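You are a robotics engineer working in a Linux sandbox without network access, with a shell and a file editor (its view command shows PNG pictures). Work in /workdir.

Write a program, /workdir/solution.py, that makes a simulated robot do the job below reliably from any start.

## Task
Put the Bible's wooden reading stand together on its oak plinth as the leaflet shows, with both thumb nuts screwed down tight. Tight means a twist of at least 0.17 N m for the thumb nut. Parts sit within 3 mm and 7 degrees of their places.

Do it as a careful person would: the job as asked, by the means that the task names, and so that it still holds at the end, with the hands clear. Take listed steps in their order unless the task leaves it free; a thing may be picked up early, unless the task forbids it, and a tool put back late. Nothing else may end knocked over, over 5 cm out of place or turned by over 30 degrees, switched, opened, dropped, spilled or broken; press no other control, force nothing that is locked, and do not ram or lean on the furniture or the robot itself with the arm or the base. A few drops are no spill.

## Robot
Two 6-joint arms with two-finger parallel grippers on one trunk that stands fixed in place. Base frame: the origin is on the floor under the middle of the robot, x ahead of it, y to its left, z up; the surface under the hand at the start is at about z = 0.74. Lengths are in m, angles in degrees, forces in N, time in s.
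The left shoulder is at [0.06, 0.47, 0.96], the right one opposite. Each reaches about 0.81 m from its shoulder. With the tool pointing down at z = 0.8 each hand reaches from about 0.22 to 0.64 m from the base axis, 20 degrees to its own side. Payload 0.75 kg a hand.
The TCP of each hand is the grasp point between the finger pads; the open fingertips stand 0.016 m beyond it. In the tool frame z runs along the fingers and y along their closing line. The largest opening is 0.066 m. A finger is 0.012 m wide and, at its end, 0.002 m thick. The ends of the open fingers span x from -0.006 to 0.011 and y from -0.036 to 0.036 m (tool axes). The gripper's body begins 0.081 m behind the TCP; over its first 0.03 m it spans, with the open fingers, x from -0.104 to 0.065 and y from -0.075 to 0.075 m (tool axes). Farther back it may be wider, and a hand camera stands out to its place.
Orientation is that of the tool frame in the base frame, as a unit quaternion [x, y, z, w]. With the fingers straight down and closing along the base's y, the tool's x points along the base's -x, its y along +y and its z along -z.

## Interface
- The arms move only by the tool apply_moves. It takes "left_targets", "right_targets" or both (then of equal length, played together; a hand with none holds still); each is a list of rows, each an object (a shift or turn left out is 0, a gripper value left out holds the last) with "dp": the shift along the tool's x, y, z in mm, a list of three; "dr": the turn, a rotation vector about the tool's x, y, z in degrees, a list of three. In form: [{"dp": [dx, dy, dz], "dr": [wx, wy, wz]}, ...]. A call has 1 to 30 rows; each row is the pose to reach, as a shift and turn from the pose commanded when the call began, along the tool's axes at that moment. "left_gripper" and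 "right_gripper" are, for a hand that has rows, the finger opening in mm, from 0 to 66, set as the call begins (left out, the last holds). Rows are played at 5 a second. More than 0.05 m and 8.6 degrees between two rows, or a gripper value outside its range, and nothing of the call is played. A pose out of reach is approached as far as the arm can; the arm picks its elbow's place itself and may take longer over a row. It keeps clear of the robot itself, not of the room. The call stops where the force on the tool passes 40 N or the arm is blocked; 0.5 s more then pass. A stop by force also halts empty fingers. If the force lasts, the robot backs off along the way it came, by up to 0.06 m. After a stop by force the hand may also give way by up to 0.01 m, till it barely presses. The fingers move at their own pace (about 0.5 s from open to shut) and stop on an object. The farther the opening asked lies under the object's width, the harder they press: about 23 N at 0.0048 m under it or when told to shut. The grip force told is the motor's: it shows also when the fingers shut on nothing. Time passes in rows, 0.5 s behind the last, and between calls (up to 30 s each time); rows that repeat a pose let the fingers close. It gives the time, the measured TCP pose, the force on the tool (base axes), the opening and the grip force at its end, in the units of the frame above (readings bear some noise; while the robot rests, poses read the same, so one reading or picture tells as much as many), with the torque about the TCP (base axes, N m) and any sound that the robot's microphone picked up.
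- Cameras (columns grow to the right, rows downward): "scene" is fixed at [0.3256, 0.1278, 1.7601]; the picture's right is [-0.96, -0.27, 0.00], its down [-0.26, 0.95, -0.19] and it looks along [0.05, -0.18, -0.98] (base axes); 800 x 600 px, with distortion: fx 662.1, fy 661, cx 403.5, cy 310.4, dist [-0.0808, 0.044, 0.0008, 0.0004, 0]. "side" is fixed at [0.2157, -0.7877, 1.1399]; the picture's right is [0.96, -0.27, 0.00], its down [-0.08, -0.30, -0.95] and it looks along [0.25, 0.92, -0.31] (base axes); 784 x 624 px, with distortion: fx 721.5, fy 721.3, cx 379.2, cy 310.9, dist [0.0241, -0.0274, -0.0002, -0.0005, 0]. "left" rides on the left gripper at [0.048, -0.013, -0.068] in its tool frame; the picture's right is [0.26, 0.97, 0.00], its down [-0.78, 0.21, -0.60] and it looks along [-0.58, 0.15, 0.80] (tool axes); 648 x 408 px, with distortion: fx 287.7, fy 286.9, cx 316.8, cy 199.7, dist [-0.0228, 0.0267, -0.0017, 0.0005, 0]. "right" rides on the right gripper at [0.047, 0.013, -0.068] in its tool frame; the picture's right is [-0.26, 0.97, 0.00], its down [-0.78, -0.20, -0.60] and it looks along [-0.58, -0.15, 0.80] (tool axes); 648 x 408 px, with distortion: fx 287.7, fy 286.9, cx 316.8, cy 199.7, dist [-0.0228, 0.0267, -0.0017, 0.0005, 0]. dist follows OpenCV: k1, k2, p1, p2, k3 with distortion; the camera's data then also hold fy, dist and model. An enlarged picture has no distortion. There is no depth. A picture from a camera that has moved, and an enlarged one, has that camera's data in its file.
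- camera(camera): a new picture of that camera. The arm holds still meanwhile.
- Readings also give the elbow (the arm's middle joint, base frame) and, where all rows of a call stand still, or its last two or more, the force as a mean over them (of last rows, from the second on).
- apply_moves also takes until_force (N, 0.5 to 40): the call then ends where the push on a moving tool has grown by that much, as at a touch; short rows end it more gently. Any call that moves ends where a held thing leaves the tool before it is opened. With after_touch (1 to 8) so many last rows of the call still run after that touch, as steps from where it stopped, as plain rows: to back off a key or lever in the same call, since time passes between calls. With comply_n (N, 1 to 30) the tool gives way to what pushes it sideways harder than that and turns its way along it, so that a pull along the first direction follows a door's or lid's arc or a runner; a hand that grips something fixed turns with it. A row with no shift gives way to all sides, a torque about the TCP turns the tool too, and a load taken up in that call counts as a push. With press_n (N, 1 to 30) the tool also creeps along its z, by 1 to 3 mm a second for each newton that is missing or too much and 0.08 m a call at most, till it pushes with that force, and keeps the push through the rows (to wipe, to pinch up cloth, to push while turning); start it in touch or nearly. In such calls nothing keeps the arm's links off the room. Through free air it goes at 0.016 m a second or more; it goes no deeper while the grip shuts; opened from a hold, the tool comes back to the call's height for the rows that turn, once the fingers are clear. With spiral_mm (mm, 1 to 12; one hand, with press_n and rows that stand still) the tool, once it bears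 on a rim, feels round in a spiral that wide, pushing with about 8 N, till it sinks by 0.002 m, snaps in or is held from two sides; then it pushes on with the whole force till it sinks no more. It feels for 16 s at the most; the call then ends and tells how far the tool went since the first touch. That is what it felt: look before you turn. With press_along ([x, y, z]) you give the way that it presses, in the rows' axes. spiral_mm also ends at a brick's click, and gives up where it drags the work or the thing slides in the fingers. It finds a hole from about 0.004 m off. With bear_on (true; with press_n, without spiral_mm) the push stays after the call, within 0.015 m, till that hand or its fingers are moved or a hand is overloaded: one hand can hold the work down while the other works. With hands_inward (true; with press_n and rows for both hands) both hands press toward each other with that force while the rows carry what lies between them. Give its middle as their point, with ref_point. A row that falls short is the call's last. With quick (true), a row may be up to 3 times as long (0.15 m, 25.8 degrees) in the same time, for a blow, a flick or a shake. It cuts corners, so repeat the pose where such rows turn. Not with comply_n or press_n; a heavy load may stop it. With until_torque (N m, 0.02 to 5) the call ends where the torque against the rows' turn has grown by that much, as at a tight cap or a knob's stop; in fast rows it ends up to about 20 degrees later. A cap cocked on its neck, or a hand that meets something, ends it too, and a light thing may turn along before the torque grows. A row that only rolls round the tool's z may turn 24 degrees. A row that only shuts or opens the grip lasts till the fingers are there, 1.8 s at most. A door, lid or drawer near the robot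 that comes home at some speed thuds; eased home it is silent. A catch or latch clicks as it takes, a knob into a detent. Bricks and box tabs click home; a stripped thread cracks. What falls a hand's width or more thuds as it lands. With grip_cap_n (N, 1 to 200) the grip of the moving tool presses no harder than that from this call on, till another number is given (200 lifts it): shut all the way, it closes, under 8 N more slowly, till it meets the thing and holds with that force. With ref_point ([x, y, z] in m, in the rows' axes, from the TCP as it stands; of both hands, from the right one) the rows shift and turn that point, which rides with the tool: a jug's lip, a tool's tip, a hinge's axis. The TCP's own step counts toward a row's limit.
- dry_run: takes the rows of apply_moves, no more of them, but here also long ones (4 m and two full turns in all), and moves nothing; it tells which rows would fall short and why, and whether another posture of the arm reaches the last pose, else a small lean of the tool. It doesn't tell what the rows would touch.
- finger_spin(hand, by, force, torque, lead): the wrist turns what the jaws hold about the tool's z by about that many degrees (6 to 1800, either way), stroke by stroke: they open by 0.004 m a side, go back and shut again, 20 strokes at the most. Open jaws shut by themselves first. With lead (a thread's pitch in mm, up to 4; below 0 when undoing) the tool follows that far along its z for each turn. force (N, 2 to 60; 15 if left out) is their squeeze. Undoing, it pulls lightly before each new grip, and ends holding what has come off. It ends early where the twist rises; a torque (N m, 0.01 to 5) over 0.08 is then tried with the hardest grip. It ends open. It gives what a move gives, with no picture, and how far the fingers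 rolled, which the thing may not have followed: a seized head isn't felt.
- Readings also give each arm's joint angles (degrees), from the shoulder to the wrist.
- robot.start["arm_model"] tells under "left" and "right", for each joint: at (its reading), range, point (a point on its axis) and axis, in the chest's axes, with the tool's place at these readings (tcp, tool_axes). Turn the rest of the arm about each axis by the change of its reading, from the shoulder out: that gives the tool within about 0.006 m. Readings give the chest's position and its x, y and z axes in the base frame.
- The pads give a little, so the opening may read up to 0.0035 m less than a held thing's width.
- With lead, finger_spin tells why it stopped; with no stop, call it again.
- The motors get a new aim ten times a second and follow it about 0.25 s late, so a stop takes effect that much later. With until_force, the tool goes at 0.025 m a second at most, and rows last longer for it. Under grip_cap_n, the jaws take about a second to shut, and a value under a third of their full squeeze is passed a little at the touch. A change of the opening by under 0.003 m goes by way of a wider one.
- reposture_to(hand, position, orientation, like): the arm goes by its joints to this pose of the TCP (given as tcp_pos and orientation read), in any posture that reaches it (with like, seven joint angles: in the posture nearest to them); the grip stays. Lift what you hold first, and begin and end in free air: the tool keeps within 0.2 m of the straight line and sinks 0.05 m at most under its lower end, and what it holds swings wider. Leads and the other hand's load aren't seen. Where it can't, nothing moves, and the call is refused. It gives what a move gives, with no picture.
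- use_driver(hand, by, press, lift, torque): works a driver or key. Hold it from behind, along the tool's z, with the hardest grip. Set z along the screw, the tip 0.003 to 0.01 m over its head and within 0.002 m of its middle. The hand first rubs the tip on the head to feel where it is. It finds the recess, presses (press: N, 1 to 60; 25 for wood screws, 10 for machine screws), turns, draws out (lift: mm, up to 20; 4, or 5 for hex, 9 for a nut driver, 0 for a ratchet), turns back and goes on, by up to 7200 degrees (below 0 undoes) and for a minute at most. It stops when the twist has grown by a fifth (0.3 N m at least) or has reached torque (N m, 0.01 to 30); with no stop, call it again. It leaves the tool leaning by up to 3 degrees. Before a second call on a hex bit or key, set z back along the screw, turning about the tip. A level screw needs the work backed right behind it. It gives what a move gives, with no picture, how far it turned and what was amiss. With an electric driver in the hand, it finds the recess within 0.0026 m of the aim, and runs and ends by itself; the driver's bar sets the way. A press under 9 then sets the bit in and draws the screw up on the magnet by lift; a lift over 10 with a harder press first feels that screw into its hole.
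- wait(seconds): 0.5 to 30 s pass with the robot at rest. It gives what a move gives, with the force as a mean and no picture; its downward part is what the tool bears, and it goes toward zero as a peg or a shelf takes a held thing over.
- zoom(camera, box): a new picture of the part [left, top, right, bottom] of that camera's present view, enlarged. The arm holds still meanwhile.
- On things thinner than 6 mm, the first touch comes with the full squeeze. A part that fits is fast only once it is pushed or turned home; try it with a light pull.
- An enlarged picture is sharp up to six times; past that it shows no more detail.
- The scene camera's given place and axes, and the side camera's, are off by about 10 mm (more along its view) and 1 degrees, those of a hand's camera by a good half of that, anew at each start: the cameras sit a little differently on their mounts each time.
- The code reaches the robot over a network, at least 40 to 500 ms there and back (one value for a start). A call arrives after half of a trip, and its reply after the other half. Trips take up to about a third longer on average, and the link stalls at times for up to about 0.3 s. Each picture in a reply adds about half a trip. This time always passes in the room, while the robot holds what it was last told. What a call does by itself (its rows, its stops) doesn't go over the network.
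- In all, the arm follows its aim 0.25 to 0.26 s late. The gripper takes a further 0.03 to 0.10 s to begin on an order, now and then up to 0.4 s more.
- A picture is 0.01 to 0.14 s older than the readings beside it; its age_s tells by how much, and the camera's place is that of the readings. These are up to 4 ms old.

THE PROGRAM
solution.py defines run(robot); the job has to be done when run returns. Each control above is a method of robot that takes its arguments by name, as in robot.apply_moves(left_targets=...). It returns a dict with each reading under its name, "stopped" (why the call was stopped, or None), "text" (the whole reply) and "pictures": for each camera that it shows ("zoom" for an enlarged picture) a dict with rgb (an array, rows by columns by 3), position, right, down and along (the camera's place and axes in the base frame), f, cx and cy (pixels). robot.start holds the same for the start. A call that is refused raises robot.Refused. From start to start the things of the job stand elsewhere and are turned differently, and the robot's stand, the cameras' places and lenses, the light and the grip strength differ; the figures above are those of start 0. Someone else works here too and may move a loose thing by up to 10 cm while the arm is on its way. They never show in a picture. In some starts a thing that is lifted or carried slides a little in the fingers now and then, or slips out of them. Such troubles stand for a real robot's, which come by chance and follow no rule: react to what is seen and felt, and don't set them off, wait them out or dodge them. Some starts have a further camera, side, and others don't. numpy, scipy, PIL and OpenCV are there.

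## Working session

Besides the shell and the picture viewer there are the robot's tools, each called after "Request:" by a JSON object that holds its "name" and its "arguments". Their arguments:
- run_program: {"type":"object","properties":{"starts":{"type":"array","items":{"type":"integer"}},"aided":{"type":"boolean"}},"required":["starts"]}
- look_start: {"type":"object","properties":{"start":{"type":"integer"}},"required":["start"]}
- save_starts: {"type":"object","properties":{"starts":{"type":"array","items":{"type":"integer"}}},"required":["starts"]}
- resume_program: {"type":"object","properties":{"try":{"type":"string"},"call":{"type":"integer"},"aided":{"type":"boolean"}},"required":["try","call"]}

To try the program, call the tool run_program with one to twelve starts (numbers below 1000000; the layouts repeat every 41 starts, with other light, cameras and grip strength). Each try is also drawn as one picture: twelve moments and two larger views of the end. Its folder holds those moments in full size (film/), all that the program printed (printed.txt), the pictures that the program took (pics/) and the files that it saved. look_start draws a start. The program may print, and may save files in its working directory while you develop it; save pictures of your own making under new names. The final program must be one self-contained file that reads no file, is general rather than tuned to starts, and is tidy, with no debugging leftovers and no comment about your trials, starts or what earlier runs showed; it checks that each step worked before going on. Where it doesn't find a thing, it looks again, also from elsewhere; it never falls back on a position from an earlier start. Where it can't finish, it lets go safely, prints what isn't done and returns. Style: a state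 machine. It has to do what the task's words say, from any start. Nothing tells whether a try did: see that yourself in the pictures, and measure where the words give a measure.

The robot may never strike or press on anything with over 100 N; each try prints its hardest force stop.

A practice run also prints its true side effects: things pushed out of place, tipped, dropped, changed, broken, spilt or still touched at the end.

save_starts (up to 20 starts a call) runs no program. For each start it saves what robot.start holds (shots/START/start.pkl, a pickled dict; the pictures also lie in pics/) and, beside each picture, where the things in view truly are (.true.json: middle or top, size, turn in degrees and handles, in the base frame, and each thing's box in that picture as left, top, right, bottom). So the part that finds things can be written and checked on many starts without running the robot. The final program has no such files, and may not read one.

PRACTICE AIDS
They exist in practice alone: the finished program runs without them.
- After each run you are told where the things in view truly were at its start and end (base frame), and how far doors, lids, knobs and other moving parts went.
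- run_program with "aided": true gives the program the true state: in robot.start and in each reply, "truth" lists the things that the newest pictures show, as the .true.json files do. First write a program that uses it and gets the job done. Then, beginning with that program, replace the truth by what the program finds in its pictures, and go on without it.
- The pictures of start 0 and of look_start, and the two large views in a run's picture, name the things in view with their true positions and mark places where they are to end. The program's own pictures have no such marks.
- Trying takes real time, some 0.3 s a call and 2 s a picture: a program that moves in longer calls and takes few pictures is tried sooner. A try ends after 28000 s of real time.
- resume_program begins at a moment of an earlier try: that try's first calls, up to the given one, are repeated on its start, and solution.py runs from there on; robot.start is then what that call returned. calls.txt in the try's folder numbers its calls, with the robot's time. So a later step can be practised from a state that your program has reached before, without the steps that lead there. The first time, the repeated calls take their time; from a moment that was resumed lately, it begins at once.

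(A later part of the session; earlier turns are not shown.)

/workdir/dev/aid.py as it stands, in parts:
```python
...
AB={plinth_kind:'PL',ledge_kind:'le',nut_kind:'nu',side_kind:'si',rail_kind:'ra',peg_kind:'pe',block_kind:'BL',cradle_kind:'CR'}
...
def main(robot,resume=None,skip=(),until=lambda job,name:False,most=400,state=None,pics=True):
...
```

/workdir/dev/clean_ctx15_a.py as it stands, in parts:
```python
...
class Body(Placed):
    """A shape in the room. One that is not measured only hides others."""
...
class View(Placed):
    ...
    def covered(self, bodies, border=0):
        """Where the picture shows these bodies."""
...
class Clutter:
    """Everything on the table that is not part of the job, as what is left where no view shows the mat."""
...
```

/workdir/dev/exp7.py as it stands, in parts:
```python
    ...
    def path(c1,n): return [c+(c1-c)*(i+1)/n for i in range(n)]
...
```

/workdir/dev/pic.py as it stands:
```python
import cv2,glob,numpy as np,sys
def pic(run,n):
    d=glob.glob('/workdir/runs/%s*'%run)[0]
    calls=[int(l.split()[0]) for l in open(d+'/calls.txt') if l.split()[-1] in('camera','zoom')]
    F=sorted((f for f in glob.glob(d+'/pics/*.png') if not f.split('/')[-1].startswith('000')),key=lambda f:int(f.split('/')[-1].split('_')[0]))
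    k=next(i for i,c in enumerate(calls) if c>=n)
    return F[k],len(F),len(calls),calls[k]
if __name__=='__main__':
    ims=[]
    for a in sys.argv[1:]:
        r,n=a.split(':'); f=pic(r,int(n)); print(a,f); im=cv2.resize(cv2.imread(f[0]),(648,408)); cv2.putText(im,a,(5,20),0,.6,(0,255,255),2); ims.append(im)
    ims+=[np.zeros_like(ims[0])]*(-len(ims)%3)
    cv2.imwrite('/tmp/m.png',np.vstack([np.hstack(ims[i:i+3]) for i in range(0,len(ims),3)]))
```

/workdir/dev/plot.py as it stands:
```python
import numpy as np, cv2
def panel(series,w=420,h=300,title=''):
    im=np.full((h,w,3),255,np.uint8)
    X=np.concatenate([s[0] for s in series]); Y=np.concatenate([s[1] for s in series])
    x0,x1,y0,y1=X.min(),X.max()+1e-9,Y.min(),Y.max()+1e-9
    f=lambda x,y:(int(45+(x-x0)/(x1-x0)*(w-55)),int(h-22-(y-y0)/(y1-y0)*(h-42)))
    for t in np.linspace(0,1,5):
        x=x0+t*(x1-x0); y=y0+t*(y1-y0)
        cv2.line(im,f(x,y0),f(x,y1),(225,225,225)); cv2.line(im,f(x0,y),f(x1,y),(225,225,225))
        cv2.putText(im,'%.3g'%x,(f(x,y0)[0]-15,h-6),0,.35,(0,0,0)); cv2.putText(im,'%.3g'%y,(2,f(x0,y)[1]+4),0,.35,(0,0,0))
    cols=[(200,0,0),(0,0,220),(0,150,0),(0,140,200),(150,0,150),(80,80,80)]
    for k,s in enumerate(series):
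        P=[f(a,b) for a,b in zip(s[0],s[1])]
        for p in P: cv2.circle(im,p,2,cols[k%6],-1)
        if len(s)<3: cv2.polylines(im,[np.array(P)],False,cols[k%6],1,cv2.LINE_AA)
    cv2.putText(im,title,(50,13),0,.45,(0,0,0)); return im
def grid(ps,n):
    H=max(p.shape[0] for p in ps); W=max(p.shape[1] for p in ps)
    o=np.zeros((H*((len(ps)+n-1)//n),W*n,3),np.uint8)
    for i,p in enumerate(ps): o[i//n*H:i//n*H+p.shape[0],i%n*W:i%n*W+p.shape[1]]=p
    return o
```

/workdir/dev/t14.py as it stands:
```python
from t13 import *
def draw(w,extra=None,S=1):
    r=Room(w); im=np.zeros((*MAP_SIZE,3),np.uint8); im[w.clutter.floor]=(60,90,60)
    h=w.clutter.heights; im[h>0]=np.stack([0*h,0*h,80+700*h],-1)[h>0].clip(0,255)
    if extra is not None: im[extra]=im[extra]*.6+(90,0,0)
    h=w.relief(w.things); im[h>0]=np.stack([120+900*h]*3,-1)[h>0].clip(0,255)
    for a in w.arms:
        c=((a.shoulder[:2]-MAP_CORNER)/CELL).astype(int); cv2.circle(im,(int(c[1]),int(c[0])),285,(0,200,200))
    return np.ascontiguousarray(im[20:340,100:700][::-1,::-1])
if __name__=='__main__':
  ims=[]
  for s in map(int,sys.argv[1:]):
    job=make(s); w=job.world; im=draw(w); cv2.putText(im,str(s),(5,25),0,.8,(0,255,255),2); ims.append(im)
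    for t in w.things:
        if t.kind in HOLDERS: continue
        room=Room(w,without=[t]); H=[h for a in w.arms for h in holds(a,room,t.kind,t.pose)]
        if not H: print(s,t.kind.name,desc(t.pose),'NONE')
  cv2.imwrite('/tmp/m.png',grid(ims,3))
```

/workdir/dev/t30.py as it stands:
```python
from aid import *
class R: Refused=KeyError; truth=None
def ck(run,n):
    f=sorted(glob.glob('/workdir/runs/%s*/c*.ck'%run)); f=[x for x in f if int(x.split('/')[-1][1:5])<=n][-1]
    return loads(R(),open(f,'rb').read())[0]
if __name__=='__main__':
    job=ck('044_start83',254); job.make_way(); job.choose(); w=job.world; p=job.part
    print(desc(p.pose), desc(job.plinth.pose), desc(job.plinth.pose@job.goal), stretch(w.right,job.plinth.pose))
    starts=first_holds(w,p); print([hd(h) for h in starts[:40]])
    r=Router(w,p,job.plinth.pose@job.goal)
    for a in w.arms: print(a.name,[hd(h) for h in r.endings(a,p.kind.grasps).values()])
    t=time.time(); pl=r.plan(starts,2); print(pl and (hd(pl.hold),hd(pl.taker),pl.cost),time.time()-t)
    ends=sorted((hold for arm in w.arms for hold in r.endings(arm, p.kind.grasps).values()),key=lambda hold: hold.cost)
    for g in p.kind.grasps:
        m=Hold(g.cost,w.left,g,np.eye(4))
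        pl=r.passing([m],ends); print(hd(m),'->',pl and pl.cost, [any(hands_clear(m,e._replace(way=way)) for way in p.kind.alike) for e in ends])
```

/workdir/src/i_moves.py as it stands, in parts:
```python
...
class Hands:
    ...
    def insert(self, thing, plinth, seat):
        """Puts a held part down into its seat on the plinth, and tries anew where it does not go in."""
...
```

```bash
cd /workdir/dev; ls -t | head -50; cat py; sed -n 1095,1283p ../solution.py
```

```text
fallback_054.py
t38.py
t37.py
t36.py
__pycache__
exp11.py
t35.py
fallback_050.py
clean_ctx15_a.py
aid.py
t34.py
t33.py
fallback_047.py
clean_ctx14_b.py
pic.py
t32.py
t31.py
t30.py
clean_ctx14_a.py
t28.py
t27.py
rep.py
t26.py
t25.py
t24.py
t23.py
t22.py
t21.py
tv.py
drop.py
sk.py
dv.py
t20.py
t19.py
t18.py
t17.py
sum.sh
t16.py
lg.sh
t15.py
exp10.py
fallback_033.py
build.sh
batch.py
py
ed.py
t13.py
ck.py
t14.py
rl.py
#!/bin/bash
PYTHONPATH=/workdir/dev:$PYTHONPATH exec python3 "$@"
PADS = np.array([3.5, 0, 8]) * MM  # where the fingers bear on a part, in the tool frame


class Thing:
    """A thing on the table, or carried by a hand or by another thing."""

    def __init__(self, kind, pose):
        self.kind, self.shape = kind, kind.shape
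        self.carrier, self.local, self.freedom = None, pose, ON_TABLE
        self.support, self.seen, self.colour = 0.0, 0.0, 0.0
        self.proof, self.sized_up = 0.0, False

    @property
    def pose(self):
        return self.local if self.carrier is None else self.carrier.pose @ self.local

    @property
    def held(self):
        return isinstance(self.carrier, Arm)

    @property
    def shown(self):
        """Whether the last look bore it out."""
        return self.seen > 6 and self.support > 0.45 and self.colour > 0.3

    @property
    def gainsaid(self):
        """Whether the last look had its place in sight and did not bear it out."""
        return self.seen > 6 and not self.shown

    def put(self, pose):
        self.local = pose if self.carrier is None else inverse(self.carrier.pose) @ pose

    def attach(self, carrier, freedom):
        """From now on it moves with the carrier, and is that unsure (mm, degrees) along the carrier's axes."""
        pose = self.pose
        self.carrier, self.freedom = carrier, freedom
        self.put(pose)

    def slack(self, widen=1):
        millimetres, degrees = np.array(self.freedom) * widen
        if self.carrier is None:
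            return Slack(self.pose[:3, 3], millimetres, degrees)
        pivot = carry(self.carrier.pose, PADS) if self.held else self.pose[:3, 3]
        return Slack(pivot, millimetres, degrees, self.carrier.pose[:3, :3])

    def points(self, spacing=2 * MM):
        return carry(self.pose, self.shape.skin(spacing))


class World:
    """The arms and the things, kept in step with what the cameras show."""

    def __init__(self, robot):
        self.robot = robot
        self.arms = self.left, self.right = Arm(robot, "left"), Arm(robot, "right")
        self.things, self.decoys, self.clutter = [], [], Clutter()
        self.ground = np.ones(MAP_SIZE, bool)  # where missing things may be
        self.scene, self.scene_error, self.scene_known = None, np.eye(4), False

    def other(self, arm):
        return self.left if arm is self.right else self.right

    def all(self, kind):
        return [thing for thing in self.things if thing.kind is kind]

    def missing(self, kind):
        return max(0, NEEDED[kind] - len(self.all(kind)))

    def add(self, kind, pose):
        self.things.append(Thing(kind, pose))
        return self.things[-1]

    def forget(self, thing):
        self.things = [each for each in self.things if thing not in (each, each.carrier)]

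    def load(self, arm):
        return next((thing for thing in self.things if thing.carrier is arm), None)

    def riders(self, holder):
        return [thing for thing in self.things if thing.carrier is holder]

    def scene_view(self):
        picture = self.robot.camera(camera="scene")["pictures"]["scene"]
        self.scene = View(picture, self.scene_error @ camera_pose(picture))
        self.scene.mat = self.scene.mat_tone()
        return self.scene

    def close_view(self, point, half):
        """An enlarged picture of the scene camera round a point, if that is in its field."""
        size, middle = self.scene.size, self.scene.project(point)
        if not self.scene.inside(middle):
            return None
        halves = size / size.min() * half * self.scene.focal[0] / length(point - self.scene.pose[:3, 3])
        halves = np.clip(halves, size / 12, size / 2)
        middle = np.clip(middle, halves, size - halves)
        box = [int(value) for value in (*(middle - halves), *(middle + halves))]
        picture = self.robot.zoom(camera="scene", box=box)["pictures"]["zoom"]
        return View(picture, self.scene_error @ camera_pose(picture), mat=self.scene.mat)

    def hand_view(self, arm):
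        picture = arm.picture()
        return View(picture, arm.pose @ arm.mount, mat=arm.mat)

    def relief(self, things):
        """The height of these things over the table, cell by cell."""
        heights = np.zeros(MAP_SIZE, np.float32)
        for points in (thing.points() for thing in things):
            np.maximum.at(heights, cells(points), points[:, 2] - TABLE)
        return heights

    def hiding(self, arm=None, slacks=None):
        """The parts of both arms that may hide things from a hand's camera or from the scene camera."""
        bodies = []
        for each in self.arms:
            chain = slacks[each] if slacks else ()
            bodies += each.bodies(chain, 1.2 * MM)[:1] if each is arm else each.bodies(chain)
        return bodies

    def calibrate(self, arm):
        """Finds the hand camera's place on its mount from the outlines of the fingers."""
        pictures = []
        for opening in (0.02, WIDE):
            arm.grip(opening)
            read = arm.read
            pictures.append((arm.picture(), finger_shape(arm.opening)))
            arm.told_mount = between(arm.told_mount, inverse(read) @ camera_pose(pictures[-1][0]), 0.35)
        arm.mat = View(pictures[-1][0]).mat_tone()
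        mount = nominal_mount(arm.side)
        for start in [ORIGIN] + [sign * 1.5 * axis for axis in np.eye(3) for sign in (1, -1)]:
            slack = Slack(mount[:3, 3], np.array([4.5, 3.5, 6.5]), 0.5)
            slack.value[:3] = start
            sights = [(View(picture, mount, [slack]), [Body(shape, np.eye(4))]) for picture, shape in pictures]
            fit(sights, 60)
            support = min(bodies[0].support for _, bodies in sights)
            if support > arm.mount_support:
                arm.mount, arm.mount_support = sights[0][0].pose, support
            if support > WELL_SHOWN:
                return

    def calibrate_scene(self, anchors):
        """Finds the scene camera's height and lean from things that are known to lie on the table."""
        views = [self.close_view(thing.pose[:3, 3], 0.16) for thing in anchors]
        eye = self.scene.pose[:3, 3]
        for farther in (0, 18, -18, 36):
            error = Slack(eye, np.array([8, 8, 14]), np.array([0.8, 0.8, 0.1]))
            error.value[:3] = farther * MM * unit(eye - anchors[0].pose[:3, 3]) / error.scale.diagonal()[:3]
            slacks = {thing: [Slack(thing.pose[:3, 3], np.array([20, 20, 0]), np.array([0, 0, 2]))]
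                      for thing in self.things if thing.carrier is None}
            bodies = {thing: Body(thing.shape, thing.pose, slacks[thing.carrier or thing]) for thing in self.things}
            for view in views:
                view.slacks = [error]
            fit([(view, list(bodies.values()) + self.hiding()) for view in views], 16)
            self.scene_known = all(bodies[thing].support > 0.6 for thing in anchors)
            if self.scene_known:
                self.scene_error = error.motion() @ self.scene_error
                self.scene.guess = error.motion() @ self.scene.guess
                for thing in slacks:
                    thing.put(bodies[thing].pose)
                return

    def look(self, arm, target=None, above=False, radius=24):
        """Corrects the hand and all that its camera shows; tells whether the target was borne out.

        With above, the scene camera's picture of the target is taken in too; with no arm, that camera alone.
        """
        views = [self.hand_view(arm)] if arm else []
        if (above and self.scene_known) or not arm:
            views += filter(None, [self.close_view(target.pose[:3, 3], 0.17)])
        views = views or [self.scene_view()]
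        load = arm and self.load(arm)
        needed = {thing: 1 for thing in (target, load) if thing}
        slacks, bodies = self.match(arm, views, radius, needed)
        if load and load.gainsaid:
            self.find_in_hand(arm, views[0])
        if any(thing.gainsaid for thing in needed):
            needed = {thing: 3 if thing.gainsaid and thing is not load else 1 for thing in needed}
            slacks, bodies = self.match(arm, views, radius * max(needed.values()) ** 0.7, needed)
        shown = [thing for thing in bodies if thing.shown]
        if arm and sum(thing.seen for thing in shown if thing.carrier is not arm) > 25:
            for each in self.arms:
                if each is arm or self.load(each) in shown:
                    each.learn(slacks[each][0])
        for thing in shown:
            guess = bodies[thing].guess
            thing.local = rigid(thing.local @ inverse(guess) @ slacks[thing][0].motion() @ guess)
        self.view = views[0]
        return target is None or target.shown
```

```bash
cd /workdir; sed -n 585,695p solution.py; sed -n 1983,2137p solution.py; cat runs/054_start105/pics/022_left.json | head -40
```

```text
def camera_pose(picture):
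    axes = np.array([picture["right"], picture["down"], picture["along"]], float).T
    return rigid(frame(axes, picture["position"]))


class View(Placed):
    """A picture, with the pose that its camera is thought to have."""

    def __init__(self, picture, guess=None, slacks=(), mat=None):
        super().__init__(camera_pose(picture) if guess is None else guess, slacks)
        self.mat = mat
        self.focal = np.array([picture["f"], picture.get("fy", picture["f"])], float)
        self.centre = np.array([picture["cx"], picture["cy"]], float)
        self.distortion = np.array(picture.get("dist", np.zeros(5)), float)
        self.rgb = cv2.GaussianBlur(np.asarray(picture["rgb"], np.float32), (0, 0), 0.6)
        self.size = np.array(self.rgb.shape[1::-1])

    def pixels(self, local):
        """Pixels of points given in the camera's frame; far off for those out of its field."""
        depth = np.maximum(local[..., 2], 1e-4)
        x, y = local[..., 0] / depth, local[..., 1] / depth
        k1, k2, p1, p2, k3 = self.distortion
        r2 = np.minimum(x * x + y * y, 2.5)
        radial = 1 + r2 * (k1 + r2 * (k2 + r2 * k3))
        bent = np.stack([x * radial + 2 * p1 * x * y + p2 * (r2 + 2 * x * x),
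                         y * radial + 2 * p2 * x * y + p1 * (r2 + 2 * y * y)], -1)
        return np.clip(bent * self.focal + self.centre, -1e4, 1e4)

    def project(self, points):
        return self.pixels(carry(inverse(self.pose), points))

    def inside(self, pixels, border=3):
        return np.all((pixels >= border) & (pixels <= self.size - 1 - border), axis=-1)

    def sample(self, pixels):
        pixels = pixels.astype(np.float32)
        return cv2.remap(self.rgb, pixels[..., 0], pixels[..., 1], cv2.INTER_LINEAR,
                         borderMode=cv2.BORDER_REPLICATE)

    def read(self, image, points, outside):
        """The values of an image of this view at points in the room."""
        return self.at(image, self.project(points), outside)

    def at(self, image, pixels, outside):
        u, v = np.moveaxis(np.clip(pixels.round().astype(int), 0, self.size - 1), -1, 0)
        return np.where(self.inside(pixels, 0), image[v, u], outside)

    def covered(self, bodies, border=0):
        """Where the picture shows these bodies."""
        mask = np.zeros(self.size[::-1], np.uint8)
        for body in bodies:
            placing = inverse(self.pose) @ body.pose
            for *_, corners in body.shape.solids:
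                local = carry(placing, corners)
                if local[:, 2].max() > 0.005:
                    cv2.fillConvexPoly(mask, cv2.convexHull(self.pixels(local).round().astype(np.int32)), 1)
        return grown(mask, border) > 0

    def mat_tone(self):
        """The mat's colour: the least red of the large areas on the table."""
        xs, ys = np.meshgrid(np.arange(0.3, 0.7, 0.004), np.arange(-0.6, 0.4, 0.004))
        pixels = self.project(np.stack([xs, ys, np.full_like(xs, TABLE)], -1))
        tone = tones(self.sample(pixels))[self.inside(pixels)]
        tone = tone[tone[:, 2] > np.percentile(tone[:, 2], 75) - 0.6]
        middle = np.median(tone[tone[:, 0] <= np.percentile(tone[:, 0], 20)], axis=0)
        for _ in range(5):
            spread = np.linalg.norm((tone - middle)[:, :2], axis=1)
            middle = np.median(tone[spread <= max(0.04, np.percentile(spread, 5))], axis=0)
        return middle

    def materials(self):
        """Each pixel's material, by its hue round the grey point beside the mat's colour."""
        tone = tones(self.rgb) - self.mat
        red, yellow = tone[..., 0] - 0.12, tone[..., 1] + 0.045
        hue, strength = np.arctan2(yellow, red) / DEG, np.hypot(red, yellow)
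        grey = np.where(tone[..., 2] > -0.4, WHITE, BLACK)
        return np.select([strength < 0.06, (hue > 112) | (hue < -165), strength < np.where(grey == BLACK, 0.13, 0.08),
                          hue > 67, hue > 43, hue > -20], [grey, MAT, grey, BRASS, OAK, WALNUT], grey)

    def greys(self):
        """Where the picture has no colour, as on the robot itself, with a small border."""
        return grown(cv2.medianBlur((self.materials >= WHITE).astype(np.uint8), 3), 2) > 0

    def shows(self, material):
        """Where the picture may show a material; glare leaves brass almost white."""
        return (self.materials == material) | ((material == BRASS) & (self.rgb[..., :2].min(-1) > 245))

    def colour_match(self, body, others):
        """The share of a body's picture that has its colour."""
        eye = self.pose[:3, 3]
        points = carry(body.pose, body.shape.skin(4 * MM))[::1 + len(body.shape.skin(4 * MM)) // 400]
        points = points[cast(eye, points, others)[0] > 1]
        found = self.read(self.shows(body.shape.material), points, -1)
        return float(np.sum(found == 1) / (np.sum(found >= 0) + 1e-9))


def grown(image, radius):
    return cv2.dilate(image, cv2.getStructuringElement(cv2.MORPH_ELLIPSE, (2 * radius + 1,) * 2))


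def tones(rgb):
    """Colours as (log red/green, log green/blue, log brightness)."""
    logs = np.log(rgb + 8)
    return np.stack([logs[..., 0] - logs[..., 1], logs[..., 1] - logs[..., 2],
                     np.log(rgb.mean(-1) + 8)], -1)


class Trouble(Exception):
    """A step did not come out as it should."""


class Hands:
    """The moves of the job, each guided by the hand's camera and checked."""

    def __init__(self, world):
        self.world = world

    def gripped(self, arm):
        """Whether the fingers have shut on something of the width that their grasp is meant for."""
        return -5 * MM < arm.opening - arm.grasp.width < 3.5 * MM

    def expect(self, arm, stopped=None):
        load = self.world.load(arm)
        if load and arm.opening < 3 * MM:
            raise Trouble(f"the {load.kind.name} has left the {arm.name} hand")
        if stopped:
            raise Trouble(f"the {arm.name} arm was {stopped}")

    def move(self, arm, pose, pace=0.5, **options):
        self.expect(arm, arm.move(pose, pace, **options))

    def see(self, arm, thing, above=False, again=False):
        """Looks at a thing. One that has been seen just before may now be out of sight, but not gainsaid."""
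        self.world.look(arm, thing, above)
        shown = any(each.shown for each in [thing] + self.world.riders(thing))
        likely = not thing.gainsaid or (thing.held and thing.colour > 0.6)
        if not (shown or thing.carrier is arm or (again and likely)):
            raise Trouble(f"the {arm.name} camera does not show the {thing.kind.name} where it should be")

    def travel(self, arm, target, opening=None, stay_up=False):
        """Goes to a pose: up till there is room, across, and down."""
        world, load = self.world, self.world.load(arm)
        room = Room(world, hands=[world.other(arm)])
        points = hand_points(max(arm.opening, opening or 0))
        if load:
            points = np.vstack([points, carry(load.local, load.shape.skin(8 * MM))])

        def above(pose):
            heights = [raised(pose, height) for height in np.arange(0, 0.3, 0.01)]
            return next((each for each in heights if room.roomy(each, points)), pose)

        def clear(joints):
            return room.gap(carry(arm.pose_at(joints), points), ROOMY) > 0.8 * ROOMY

        rise, end = above(arm.pose), above(target)
        first, last = arm.joints_for(rise), arm.joints_for(end)
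        count = 2 + int(np.abs(last - first)[:5].max() / (1.5 * DEG) + abs(last - first)[5] / (8 * DEG))
        crossing, up = np.linspace(first, last, count), np.array([0, -1, 0, 0, 1, 0]) * DEG
        lifts = np.array([next((lift for lift in range(30) if clear(joints + lift * up)), 30) for joints in crossing])
        offsets = np.abs(np.subtract.outer(np.arange(count), np.arange(count)))
        lifts = (lifts - np.maximum(offsets - 3, 0)).max(1)
        if apart(arm.pose, arm.pose_at(first + lifts[0] * up))[0] > 5 * MM:
            self.expect(arm, arm.follow(arm.straight(rise) + [first + lifts[0] * up], 0.6))
        self.expect(arm, arm.follow(crossing + np.outer(lifts, up), 0.8 if load else 1.0, opening=opening))
        if apart(arm.pose, target)[0] > 8 * MM and not stay_up:
            self.move(arm, target, 0.6)

    def retire(self, arm):
        """Takes an empty hand out of the way and out of sight; one with a load only rises clear."""
        if self.world.load(arm):
            self.travel(arm, arm.pose, stay_up=True)
        elif apart(arm.pose, arm.rest)[0] > 0.03:
            self.travel(arm, arm.rest)

    def clear_away(self):
        for arm in self.world.arms:
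            self.retire(arm)

    def home_in(self, arm, pose):
        """Goes the last millimetres to a pose, but does not stay pressing on what the fingertips meet."""
        for back in (4 * MM, MM, 0, 0):
            if arm.borne or (not back and apart(arm.pose, pose)[0] < 1.8 * MM):
                break
            self.expect(arm, arm.play([arm.joints_for(backed(pose, back))] * 2))
        if arm.borne:
            self.expect(arm, arm.play([arm.joints_for(raised(arm.pose, MM))] * 2, 0))

    def approach(self, thing, hold, distance=0.06):
        """Brings the open hand in front of a hold on a thing, and looks at it."""
        world, arm = self.world, hold.arm
        self.travel(arm, backed(thing.pose @ hold.way @ hold.grasp.pose, distance), hold.grasp.opening)
        if thing.kind is nut_kind and not thing.held:
            world.look(arm, thing)
            if not Finder(world, world.view, arm).prove(thing):
                raise Trouble("no thumb nut is where one seemed to be")
        self.see(arm, thing, thing.kind.seen_from_above, again=thing.held)

    def close_on(self, thing, hold):
        """Goes in to a hold on a thing and shuts the hand; gives the thing's pose in the hand."""
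        arm, tool = hold.arm, hold.way @ hold.grasp.pose
        self.move(arm, backed(thing.pose @ tool, 0.022), 0.4)
        self.see(arm, thing, again=True)
        self.move(arm, backed(thing.pose @ tool, 0.008), 0.4)
        self.home_in(arm, thing.pose @ tool)
        if apart(arm.pose, thing.pose @ tool)[0] > 6 * MM:
            raise Trouble(f"the {arm.name} hand does not get to the {thing.kind.name}")
        arm.grasp = hold.grasp
        arm.grip(0)
        if not self.gripped(arm):
            raise Trouble(f"the {arm.name} hand has not got the {thing.kind.name}")
        off = inverse(thing.pose @ tool) @ arm.pose
        return inverse(hold.grasp.pose @ frame(turn(turn_vector(off[:3, :3]) * EY), off[:3, 3] * (1, 0, 1)))

    def ease(self, arm):
        """Takes the push off whatever the hand bears on."""
        arm.play([arm.joints] * 2, 0)

    def let_go(self, arm, back=0.05):
        self.ease(arm)
        arm.grip(arm.grasp.opening)
        arm.grasp = None
        self.move(arm, backed(arm.pose, back), 0.3)

    def pick(self, thing, hold):
        local = self.close_on(thing, hold)
        thing.carrier, thing.local, thing.freedom = hold.arm, local, IN_HAND
        self.move(hold.arm, raised(hold.arm.pose, thing.kind.joint.entry + 0.015), 0.2)
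        self.see(hold.arm, thing)

    def hand_over(self, thing, pose, taker):
        giver = thing.carrier
        self.travel(giver, pose @ inverse(thing.local))
        self.see(giver, thing)
        self.approach(thing, taker, 0.08)
        local = self.close_on(thing, taker)
        thing.carrier, thing.local = taker.arm, local
        self.let_go(giver, 0.09)
        taker.arm.grip(0)
        self.expect(taker.arm)
        self.retire(giver)
        self.see(taker.arm, thing)

    def lower(self, thing, goal, heights, learn=0.0):
        """Leads a held part through these heights over its goal; tells at what height it ended."""
        arm = thing.carrier
        path = [arm.joints_for(raised(goal, height) @ inverse(thing.local)) for height in heights]
        self.expect(arm, arm.play(path + path[-1:], learn))
        return thing.pose[2, 3] - goal[2, 3]

    def lay_down(self, thing, goal):
        arm = thing.carrier
        self.travel(arm, raised(goal, 0.02) @ inverse(thing.local))
        self.see(arm, thing)
        self.lower(thing, goal, (0.012, 0.008), 0.6)
        for height in np.arange(4, -12, -3) * MM:
            if self.lower(thing, goal, [height]) > height + 3 * MM:
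                break
        flat = flat_pose(*thing.pose[:2, 3], goal[2, 3], heading((thing.pose @ inverse(goal))[:3, 0]))
        thing.carrier, thing.local, thing.freedom = None, flat @ frame(goal[:3, :3]), ON_TABLE
        self.let_go(arm)
        self.see(arm, thing)

{"position": [0.3125, 0.1864, 1.0657], "right": [-0.2539, 0.9672, 0.0056], "down": [0.7805, 0.2015, 0.5919], "along": [0.5714, 0.1548, -0.806], "f": 287.7, "cx": 316.8, "cy": 199.7, "fy": 286.9, "dist": [-0.0228, 0.0267, -0.0017, 0.0005, 0], "model": "radial", "age_s": 0.05}
```

```bash
cd /workdir/dev; cat rep.py; cat t38.py | head -40; cat aid.py | head -40; cat sk.py | head -60; nproc; head -c 600 ../runs/054_start105/calls.txt | head -3; ls ../runs/054_start105/; grep -l "replay\|class Fake\|class Rec" *.py
```

```text
from aid import *
class Replay:
    """scene pictures of a run; zooms are resampled from the run's own zooms"""
    Refused=KeyError
    def __init__(s,run,k=0):
        s.dir=glob.glob('/workdir/runs/%s*'%run)[0]; S=int(s.dir.split('start')[-1])
        s.start=pickle.load(open(f'/workdir/shots/{S%41 if S%41<40 else 0}/start.pkl','rb')); s.n=0; s.truth=None
        fs=sorted(glob.glob(s.dir+'/pics/*.png')); sc=[f for f in fs if 'scene' in f][1+k]
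        s.scene=loadpng(sc); s.zs=[]
        for f in fs[fs.index(sc)+1:]:
            if 'zoom' not in f: break
            s.zs.append(loadpng(f))
    def camera(s,camera): return {'pictures':{'scene':s.scene}}
    def zoom(s,camera,box):
        v=View(s.scene); c=np.array([(box[0]+box[2])/2,(box[1]+box[3])/2]); f=v.focal[0]*800/(box[2]-box[0])
        K=np.array([[v.focal[0],0,v.centre[0]],[0,v.focal[1],v.centre[1]],[0,0,1]])
        n=cv2.undistortPoints(c.reshape(1,1,2),K,v.distortion).ravel()
        p=dict(s.scene,f=f,fy=f,cx=400-n[0]*f,cy=300-n[1]*f,dist=np.zeros(5),rgb=np.zeros((600,800,3),np.uint8))
        t,sh=rays(View(p),1); t=t.reshape(*sh,3); out=p['rgb']
        for z in [s.scene]+sorted(s.zs,key=lambda z:-abs(np.log(z['f']/f))):
            zv=View(z); px=zv.project(t).astype(np.float32); m=zv.inside(px,1)
            out[m]=cv2.remap(np.ascontiguousarray(z['rgb']),px[...,0],px[...,1],cv2.INTER_LINEAR)[m]
        return {'pictures':{'zoom':p}}
if __name__=='__main__':
    r=Replay(sys.argv[1]); w=World(r); ims=[]
    for a in w.arms: a.joints=a.joints_for(a.rest)
    _fit=fit; last=[None]
    def spy(sights,*b): last[0]=sights[0]; return _fit(sights,*b)
    fit.__globals__['fit']=spy
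    _rate=Finder.rate
    def rate(s,view,shape,pose,*a):
        m,p=_rate(s,view,shape,pose,*a); b=last[0][1]
        print(AB[KINDS[SHAPES.index(shape)]],'%.2f'%m,desc(p),['%d:%.2f'%(x.seen,x.support) for x in b if x.measured],'col %.2f'%view.colour_match(b[0],b[1:]))
        if AB[KINDS[SHAPES.index(shape)]] in sys.argv[2:]: ims.append(overlay(*last[0],S=1))
        return m,p
    Finder.rate=rate
    Finder(w,w.scene_view()).take_stock()
    print([AB[t.kind] for t in w.things])
    if ims: cv2.imwrite('/tmp/m.png',grid(ims[:6],2))
    anchors=w.all(plinth_kind)+w.all(block_kind); w.calibrate_scene(anchors); b=last[0][1]
    print('known',w.scene_known,['%d:%.2f'%(x.seen,x.support) for x in b if x.measured],desc(w.scene_error),[ (s.scale@s.value/np.r_[[MM]*3,[DEG]*3]).round(1) for s in last[0][0].slacks])
    if 'cal' in sys.argv: cv2.imwrite('/tmp/m.png',grid(ims[:5]+[overlay(*last[0],S=1)],2))
from t30 import *
from pic import pic
import re
PICS[0]=False; LOG[0]=open('/dev/null','w')
FREE=eval(sys.argv[1])
for d in sorted(glob.glob('/workdir/runs/053*')):
    run=os.path.basename(d); steps=[]
    for l in open(d+'/log.txt'):
        if l.startswith('==') and ' insert pe' in l: n0=int(l.split()[1][1:]); steps=[]
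        elif re.match(r'  L\d+',l): steps.append(('L',int(l.split()[0][1:])))
        elif l.startswith('  FIH'): steps.append(('F',int(l.split()[1][1:])))
        elif l.startswith('PEG') and ' head ' in l:
            if 'tries1 in' in l and int(l.split('#')[1])%3: continue
            job=ck(run,n0); w=job.world; p=job.part; arm=p.carrier; r=w.robot; r.n=0
            if FREE: p.freedom=FREE
            for k,(what,n) in enumerate(steps):
                if what=='F' and ('L',n) in steps: continue
                P=loadpng(pic(run,n)[0]); r.camera=lambda **a:{'pictures':{arm.name:P}}
                if what=='L': w.look(arm,job.plinth)
                else: w.find_in_hand(arm,w.hand_view(arm))
            g=job.plinth.pose@job.goal; off=(p.pose-g)[:3,3]/MM
            print(run[9:],l.split('bias')[1][4:].strip(),'=> xy',off[:2].round(1),'z%.1f tilt%.0f'%(off[2],np.degrees(np.arccos(p.pose[2,2]))),flush=True)
from lib import *
import time,gzip,io,traceback
KINDS=[plinth_kind,ledge_kind,nut_kind,side_kind,rail_kind,peg_kind,block_kind,cradle_kind]
SHAPES=[k.shape for k in KINDS]+[PALM,LINK]
TN={plinth_kind:'oak plinth'}
AB={plinth_kind:'PL',ledge_kind:'le',nut_kind:'nu',side_kind:'si',rail_kind:'ra',peg_kind:'pe',block_kind:'BL',cradle_kind:'CR'}
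SHOTS=[]; LOG=[None]; PICS=[True]
def log(*a):
    if LOG[0] is None: LOG[0]=open('log.txt','a')
    print(*a,file=LOG[0],flush=True)
class Counted:
    def __init__(s,robot,n=0): s.r=robot; s.n=n; s.start=robot.start; s.Refused=robot.Refused; s.truth=robot.start.get('truth'); s.t=robot.start.get('time_s',0)
    def __getattr__(s,k):
        f=getattr(s.r,k)
        def g(**a):
            s.n+=1
            try: r=f(**a)
            except s.Refused as e: log('   #%d REFUSED'%s.n,k,e); raise
            if r.get('truth'): s.truth=r['truth']
            if k in('camera','zoom'): SHOTS.append(r['pictures'])
            s.t=r.get('time_s',s.t)
            if k not in('camera','zoom'):
                h=[x for x in('left','right') if x+'_targets' in a or a.get('hand')==x]
                extra=[l for l in r['text'].split('\n') if not l.startswith(('left_','right_','chest','time_s','truth')) and l.strip() and 'allow a turn' not in l and 'stops so far' not in l]
                o=' '.join('%s %s F%s o%.1f'%(x[0],(np.array(r[x+'_tcp_pos'])/MM).round(1),np.round(r[x+'_wrist_force']).astype(int),r[x+'_opening']/MM)+(' tz%.2f'%r[x+'_wrist_torque'][2]) for x in h)
                log('   #%d %.0fs'%(s.n,s.t),'n%d'%len(a.get(h[0]+'_targets',[])) if h else '',o,*['%s=%s'%(q,np.round(v,2)) for q,v in a.items() if not q.endswith('targets') and q!='hand'],' | '.join(extra).replace('; the commanded pose is now the measured one','')[:260])
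            return r
        return g
def mid(kind):
    p=np.vstack([s[-1] for s in kind.shape.solids]); return (p.min(0)+p.max(0))/2
def true_of(w,t):
    c=carry(t.pose,mid(t.kind)); T=[x for x in (w.robot.truth or []) if x['name']==TN.get(t.kind,t.kind.name)]
    if T:
        x=min(T,key=lambda x:length(c-x['centre'])); return x,(c-x['centre'])/MM
    return None,None
def tell(w,t):
    o='%s%d:%.2f/%.1f'%(AB[t.kind],t.seen,t.support,t.colour); x,d=true_of(w,t)
    if x: o+='(%.0f %.0f %.0f)'%tuple(d)
    return o
_look=World.look
from dv import *
if __name__=='__main__':
    ims=[]
    for f in sorted(x for r in sys.argv[1:] for x in glob.glob('/workdir/runs/%s*/D*.pk'%r)):
        d,job,V=case(f); w=job.world; kind=[k for k in KINDS if k.name==d['kind']][0]
        c=d['true']['centre']+d['off']; place=np.r_[carry(d['last'],mid(kind))[:2],.78]
        t0=time.time(); T=Tracer(w,kind,c+(.04,-.03,0),[V[1],V[-1]]); q=T.find()
        print(f.split('/')[-2],f[-7:-3],'tilt',d['true'].get('tilt'),'%.1fs'%(time.time()-t0), q is not None and (((carry(q,mid(kind))-c)/MM).round(),'tilt %.0f'%(np.arccos(q[2,2])/DEG)))
2
1 4.2 s apply_moves
2 8.8 s apply_moves
3 9.3 s camera
calls.txt
film
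film.png
pics
printed.txt
solution.py
```

```bash
cd /workdir/dev; cat go.sh; sed -n 40,140p aid.py; cat ck.py | head -30
```

```text
#!/bin/bash
# usage: go.sh "main args"
cat > /workdir/solution.py <<F
import sys; sys.path.insert(0,'/workdir/dev')
from aid import *
def run(robot):
    main(robot,$1)
F
_look=World.look
def look(w,arm,target=None,*a,**k):
    SHOTS.clear(); before=dumps(w,(w,arm,target,a,k),True) if PICS[0] else None
    t0=time.time(); r=_look(w,arm,target,*a,**k); n=w.robot.n
    if PICS[0]: pickle.dump((before,[{c:dict(p,rgb=cv2.imencode('.png',p['rgb'],[16,1])[1]) for c,p in x.items()} for x in SHOTS],w.robot.truth),open('K%04d.pk'%n,'wb'))
    if PICS[0]:
        for i,s in enumerate(w.sights): cv2.imwrite('L%04d%s.jpg'%(n,'' if i==0 else 'z'),overlay(*s,S=1.5 if i==0 else 1.2),[1,80])
    log('  L%d'%n,arm.name[0] if arm else 'S','ok' if r else 'NO','%.1fs'%(time.time()-t0),' '.join(tell(w,t) for t in w.things if t.seen>5 or t is target),*['HOLD '+desc(inverse(t.local)) for t in w.things if t.carrier is arm and arm])
    return r
World.look=look
_match=World.match
def match(w,arm,views,*a):
    global fit
    _fit=fit.__globals__['fit']
    def spy(sights,*b): w.sights=sights; return _fit(sights,*b)
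    fit.__globals__['fit']=spy
    try: return _match(w,arm,views,*a)
    finally: _fit.__globals__['fit']=_fit
World.match=match
def dumps(w,what,slim=False):
    class P(pickle.Pickler):
        def persistent_id(s,o):
            if o is w.robot: return 'robot'
            if isinstance(o,Shape): return 's%d'%SHAPES.index(o) if o in SHAPES else None
            if isinstance(o,Kind): return 'k%d'%KINDS.index(o)
            if isinstance(o,np.ndarray) and o.ndim>=2 and o.shape[:2] in((600,800),(408,648)): return 'none'
            if isinstance(o,dict) and 'pictures' in o and o['pictures']: return 'empty'
            if slim and isinstance(o,Clutter): return 'none'
    sights=w.__dict__.pop('sights',None); f=io.BytesIO(); P(f).dump(what); w.sights=sights
    return gzip.compress(f.getvalue(),1)
def loads(robot,data):
    class U(pickle.Unpickler):
        def persistent_load(s,k): return robot if k=='robot' else None if k in('none','empty') else (SHAPES if k[0]=='s' else KINDS)[int(k[1:])]
        def find_class(s,m,n): return KeyError if n=='Refused' else super().find_class(m,n)
    return U(io.BytesIO(gzip.decompress(data))).load()
def save(job,name,state): open(name+'.ck','wb').write(dumps(job.world,(job,job.world.robot.n,state)))
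def relook(run,n,go=True):
    before,shots,tr=pickle.load(open(sorted(glob.glob('/workdir/runs/%s*/K%04d.pk'%(run,n)))[0],'rb'))
    class R:
        Refused=KeyError; truth=tr
        def camera(s,**k): return {'pictures':{c:dict(p,rgb=cv2.imdecode(p['rgb'],1)) for c,p in shots.pop(0).items()}}
        zoom=camera
    r=R(); r.n=n; w,arm,target,a,k=loads(r,before); PICS[0]=False; LOG[0]=sys.stdout
    if arm and not hasattr(arm,'told_mount'): arm.told_mount=inverse(arm.read)@camera_pose(shots[0][arm.name])
    if go: w.look(arm,target,*a,**k)
    return w,arm,target
def restore(robot,f):
    robot=Counted(robot)
    job,robot.n,state=loads(robot,open(glob.glob('/workdir/runs/%s*/c%04d*.ck'%(f[0],f[1]))[0],'rb').read())
    st=robot.start; robot.start=dict(st,pictures=pickle.load(open('/workdir/shots/0/start.pkl','rb'))['pictures']); fresh=Job(robot); robot.start=st
    for a in fresh.world.arms: a.told_mount=nominal_mount(a.side)
    for a,b in((job,fresh),(job.world,fresh.world),(job.hands,fresh.hands),*zip(job.world.arms,fresh.world.arms)):
        for k,v in b.__dict__.items(): a.__dict__.setdefault(k,v)
    for arm in job.world.arms:
        if arm.reply is None: arm.reply=robot.start
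        if arm.name+'_tcp_pos' in robot.start and length(arm.read[:3,3]-robot.start[arm.name+'_tcp_pos'])>.006: print('ARM DIFFERS'); arm.take(robot.start); arm.forget_command()
    return job,state
def hd(h):
    return '%s[%s t%d c%.1f]'%(h.arm.name[0],' '.join('%d'%x for x in carry(h.grasp.pose,(.0035,0,.008))/MM),np.degrees(np.arccos(-h.grasp.pose[2,2])),h.cost)
class Halt(BaseException): pass
def instrument(job,until,most):
    count=[0]; T0=time.time()
    def wrap_state(name):
        f=getattr(Job,name)
        def g(self):
            w=self.world; n=w.robot.n
            if name not in('route','choose','check','report') and not glob.glob('c%04d*'%n): save(self,'c%04d_%s'%(n,name),name)
            o='== #%d %.0fs/%.0fs %s %s'%(n,w.robot.t,time.time()-T0,name,AB[self.part.kind] if self.part else '')
            if name=='approach': o+=' '+hd(self.plan.hold)
            if name=='hand_over': o+=' '+hd(self.plan.taker)+' at '+desc(self.plan.pose)
            log(o); count[0]+=1
            if until(self,name) or count[0]>most: print('HALT',o); raise Halt
            try: return f(self)
            except (Trouble,w.robot.Refused) as e: log('!! #%d TROUBLE'%w.robot.n,e); print('#%d %s:'%(w.robot.n,name),end=' '); raise
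        g.__name__=name; setattr(Job,name,g)
    for name in STATES:
        if hasattr(Job,name): wrap_state(name)
STATES='unblock withdraw approach wake survey make_way slide choose route pick hand_over lay_down insert screw check inspect recover give_up report reseat search trace draw_near'.split()
def main(robot,resume=None,skip=(),until=lambda job,name:False,most=400,state=None,pics=True):
    PICS[0]=pics
    if resume: job,st=restore(robot,resume)
    else: job,st=Job(Counted(robot)),'wake'
    for k in skip: job.seated[k]=Thing(STEPS[k][0],np.eye(4))
    instrument(job,until,most)
    try: job.run(getattr(job,state or st))
    except Halt: pass
    return job
def err(arm,T): d=difference(arm.pose,T); return '%s %s F%s o%.1f'%((d[:3]/MM).round(1),(d[3:]/DEG).round(1),arm.reply[arm.name+'_wrist_force'],arm.opening/MM)
_sink=Hands.sink
def sink(self,thing,goal,*b):
    a=(thing.pose-goal)[:3,3]/MM; r=_sink(self,thing,goal,*b); log('  SINK #%d'%self.world.robot.n,AB[thing.kind],r,a.round(1),((thing.pose-goal)[:3,3]/MM).round(1)); return r
Hands.sink=sink
_fih=World.find_in_hand
def fih(w,arm,view):
    t=w.load(arm); a=t.local; _fih(w,arm,view); d=difference(t.local,a); x,e=true_of(w,t)
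    log('  FIH #%d'%w.robot.n,AB[t.kind],(d[:3]/MM).round(1),(d[3:]/DEG).round(1),'err',e.round(0) if x else '')
World.find_in_hand=fih
_sits=Hands.sits
def sits(self,thing,goal):
    n=self.world.robot.n; r=_sits(self,thing,goal); log('  SITS #%d'%self.world.robot.n,AB[thing.kind],r,'straightened' if self.world.robot.n>n+1 else '',((thing.pose-goal)[:3,3]/MM).round(1)); return r
Hands.sits=sits
from t14 import *
from aid import loads,desc,hd,tell
def ck(run,n):
    f=sorted(glob.glob('/workdir/runs/%s*/c*.ck'%run)); f=[x for x in f if int(x.split('/')[-1][1:5])<=n][-1]
    class R: Refused=KeyError; truth=None
    job,n,state=loads(R(),open(f,'rb').read()); print(f); return job
```

```bash
cd /workdir/dev; cat lib.py | head -20; cat > /workdir/solution.py <<'F'
import sys; sys.path.insert(0,'/workdir/dev')
from aid import *
_carve=Clutter.carve
N=[0]
def carve(self,view,things,hiding):
    N[0]+=1
    pickle.dump(dict(rgb=view.rgb.astype(np.uint8),pose=view.pose,focal=view.focal,centre=view.centre,dist=view.distortion,mat=view.mat,
        known=view.covered([Body(t.shape,t.pose) for t in things],3),hid=view.covered(hiding,2),materials=view.materials,
        things=[(AB[t.kind],t.pose) for t in things]),open('V%d.pk'%N[0],'wb'))
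    _carve(self,view,things,hiding)
Clutter.carve=carve
def run(robot):
    main(robot,until=lambda job,name: name=='make_way',pics=False)
F
```

```text
import glob,pickle,sys,os
sys.path.insert(0,'/workdir/dev')
exec(''.join(open(f).read() for f in sorted(glob.glob('/workdir/src/[a-z]_*.py'))))
from plot import panel,grid
np.set_printoptions(precision=3,suppress=True,linewidth=200)
def overlay(view,bodies,S=2,peaks=True,crop=False,gamma=.8):
    im=cv2.resize((255*(view.rgb[:,:,::-1]/255)**gamma).astype(np.uint8),None,fx=S,fy=S,interpolation=cv2.INTER_CUBIC)
    e=Edges(view,bodies,[],4)
    ag=(e.strengths*np.exp(-.5*(e.offsets/1.5)**2)).max(1) if len(e.points) else []
    for p,a in zip(e.pixels,ag):
        q=((p+.5)*S-.5)*16
        cv2.circle(im,(int(q[0]),int(q[1])),18,(255,60,0) if a>.4 else (0,0,255),-1,cv2.LINE_AA,4)
    if crop and len(e.points):
        lo=np.maximum((e.pixels.min(0)-15)*S,0).astype(int); hi=((e.pixels.max(0)+15)*S).astype(int); im=im[lo[1]:hi[1],lo[0]:hi[0]]
    return im
def load(f): return pickle.load(open(f,'rb'))[0]
def desc(T): return 'p%s r%s'%((T[:3,3]*1000).round(1),(turn_vector(T[:3,:3])/DEG).round(2))
def loadpng(f):
    import json
    p=json.load(open(f[:-4]+'.json')); p['rgb']=cv2.imread(f)[:,:,::-1]; return p
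```

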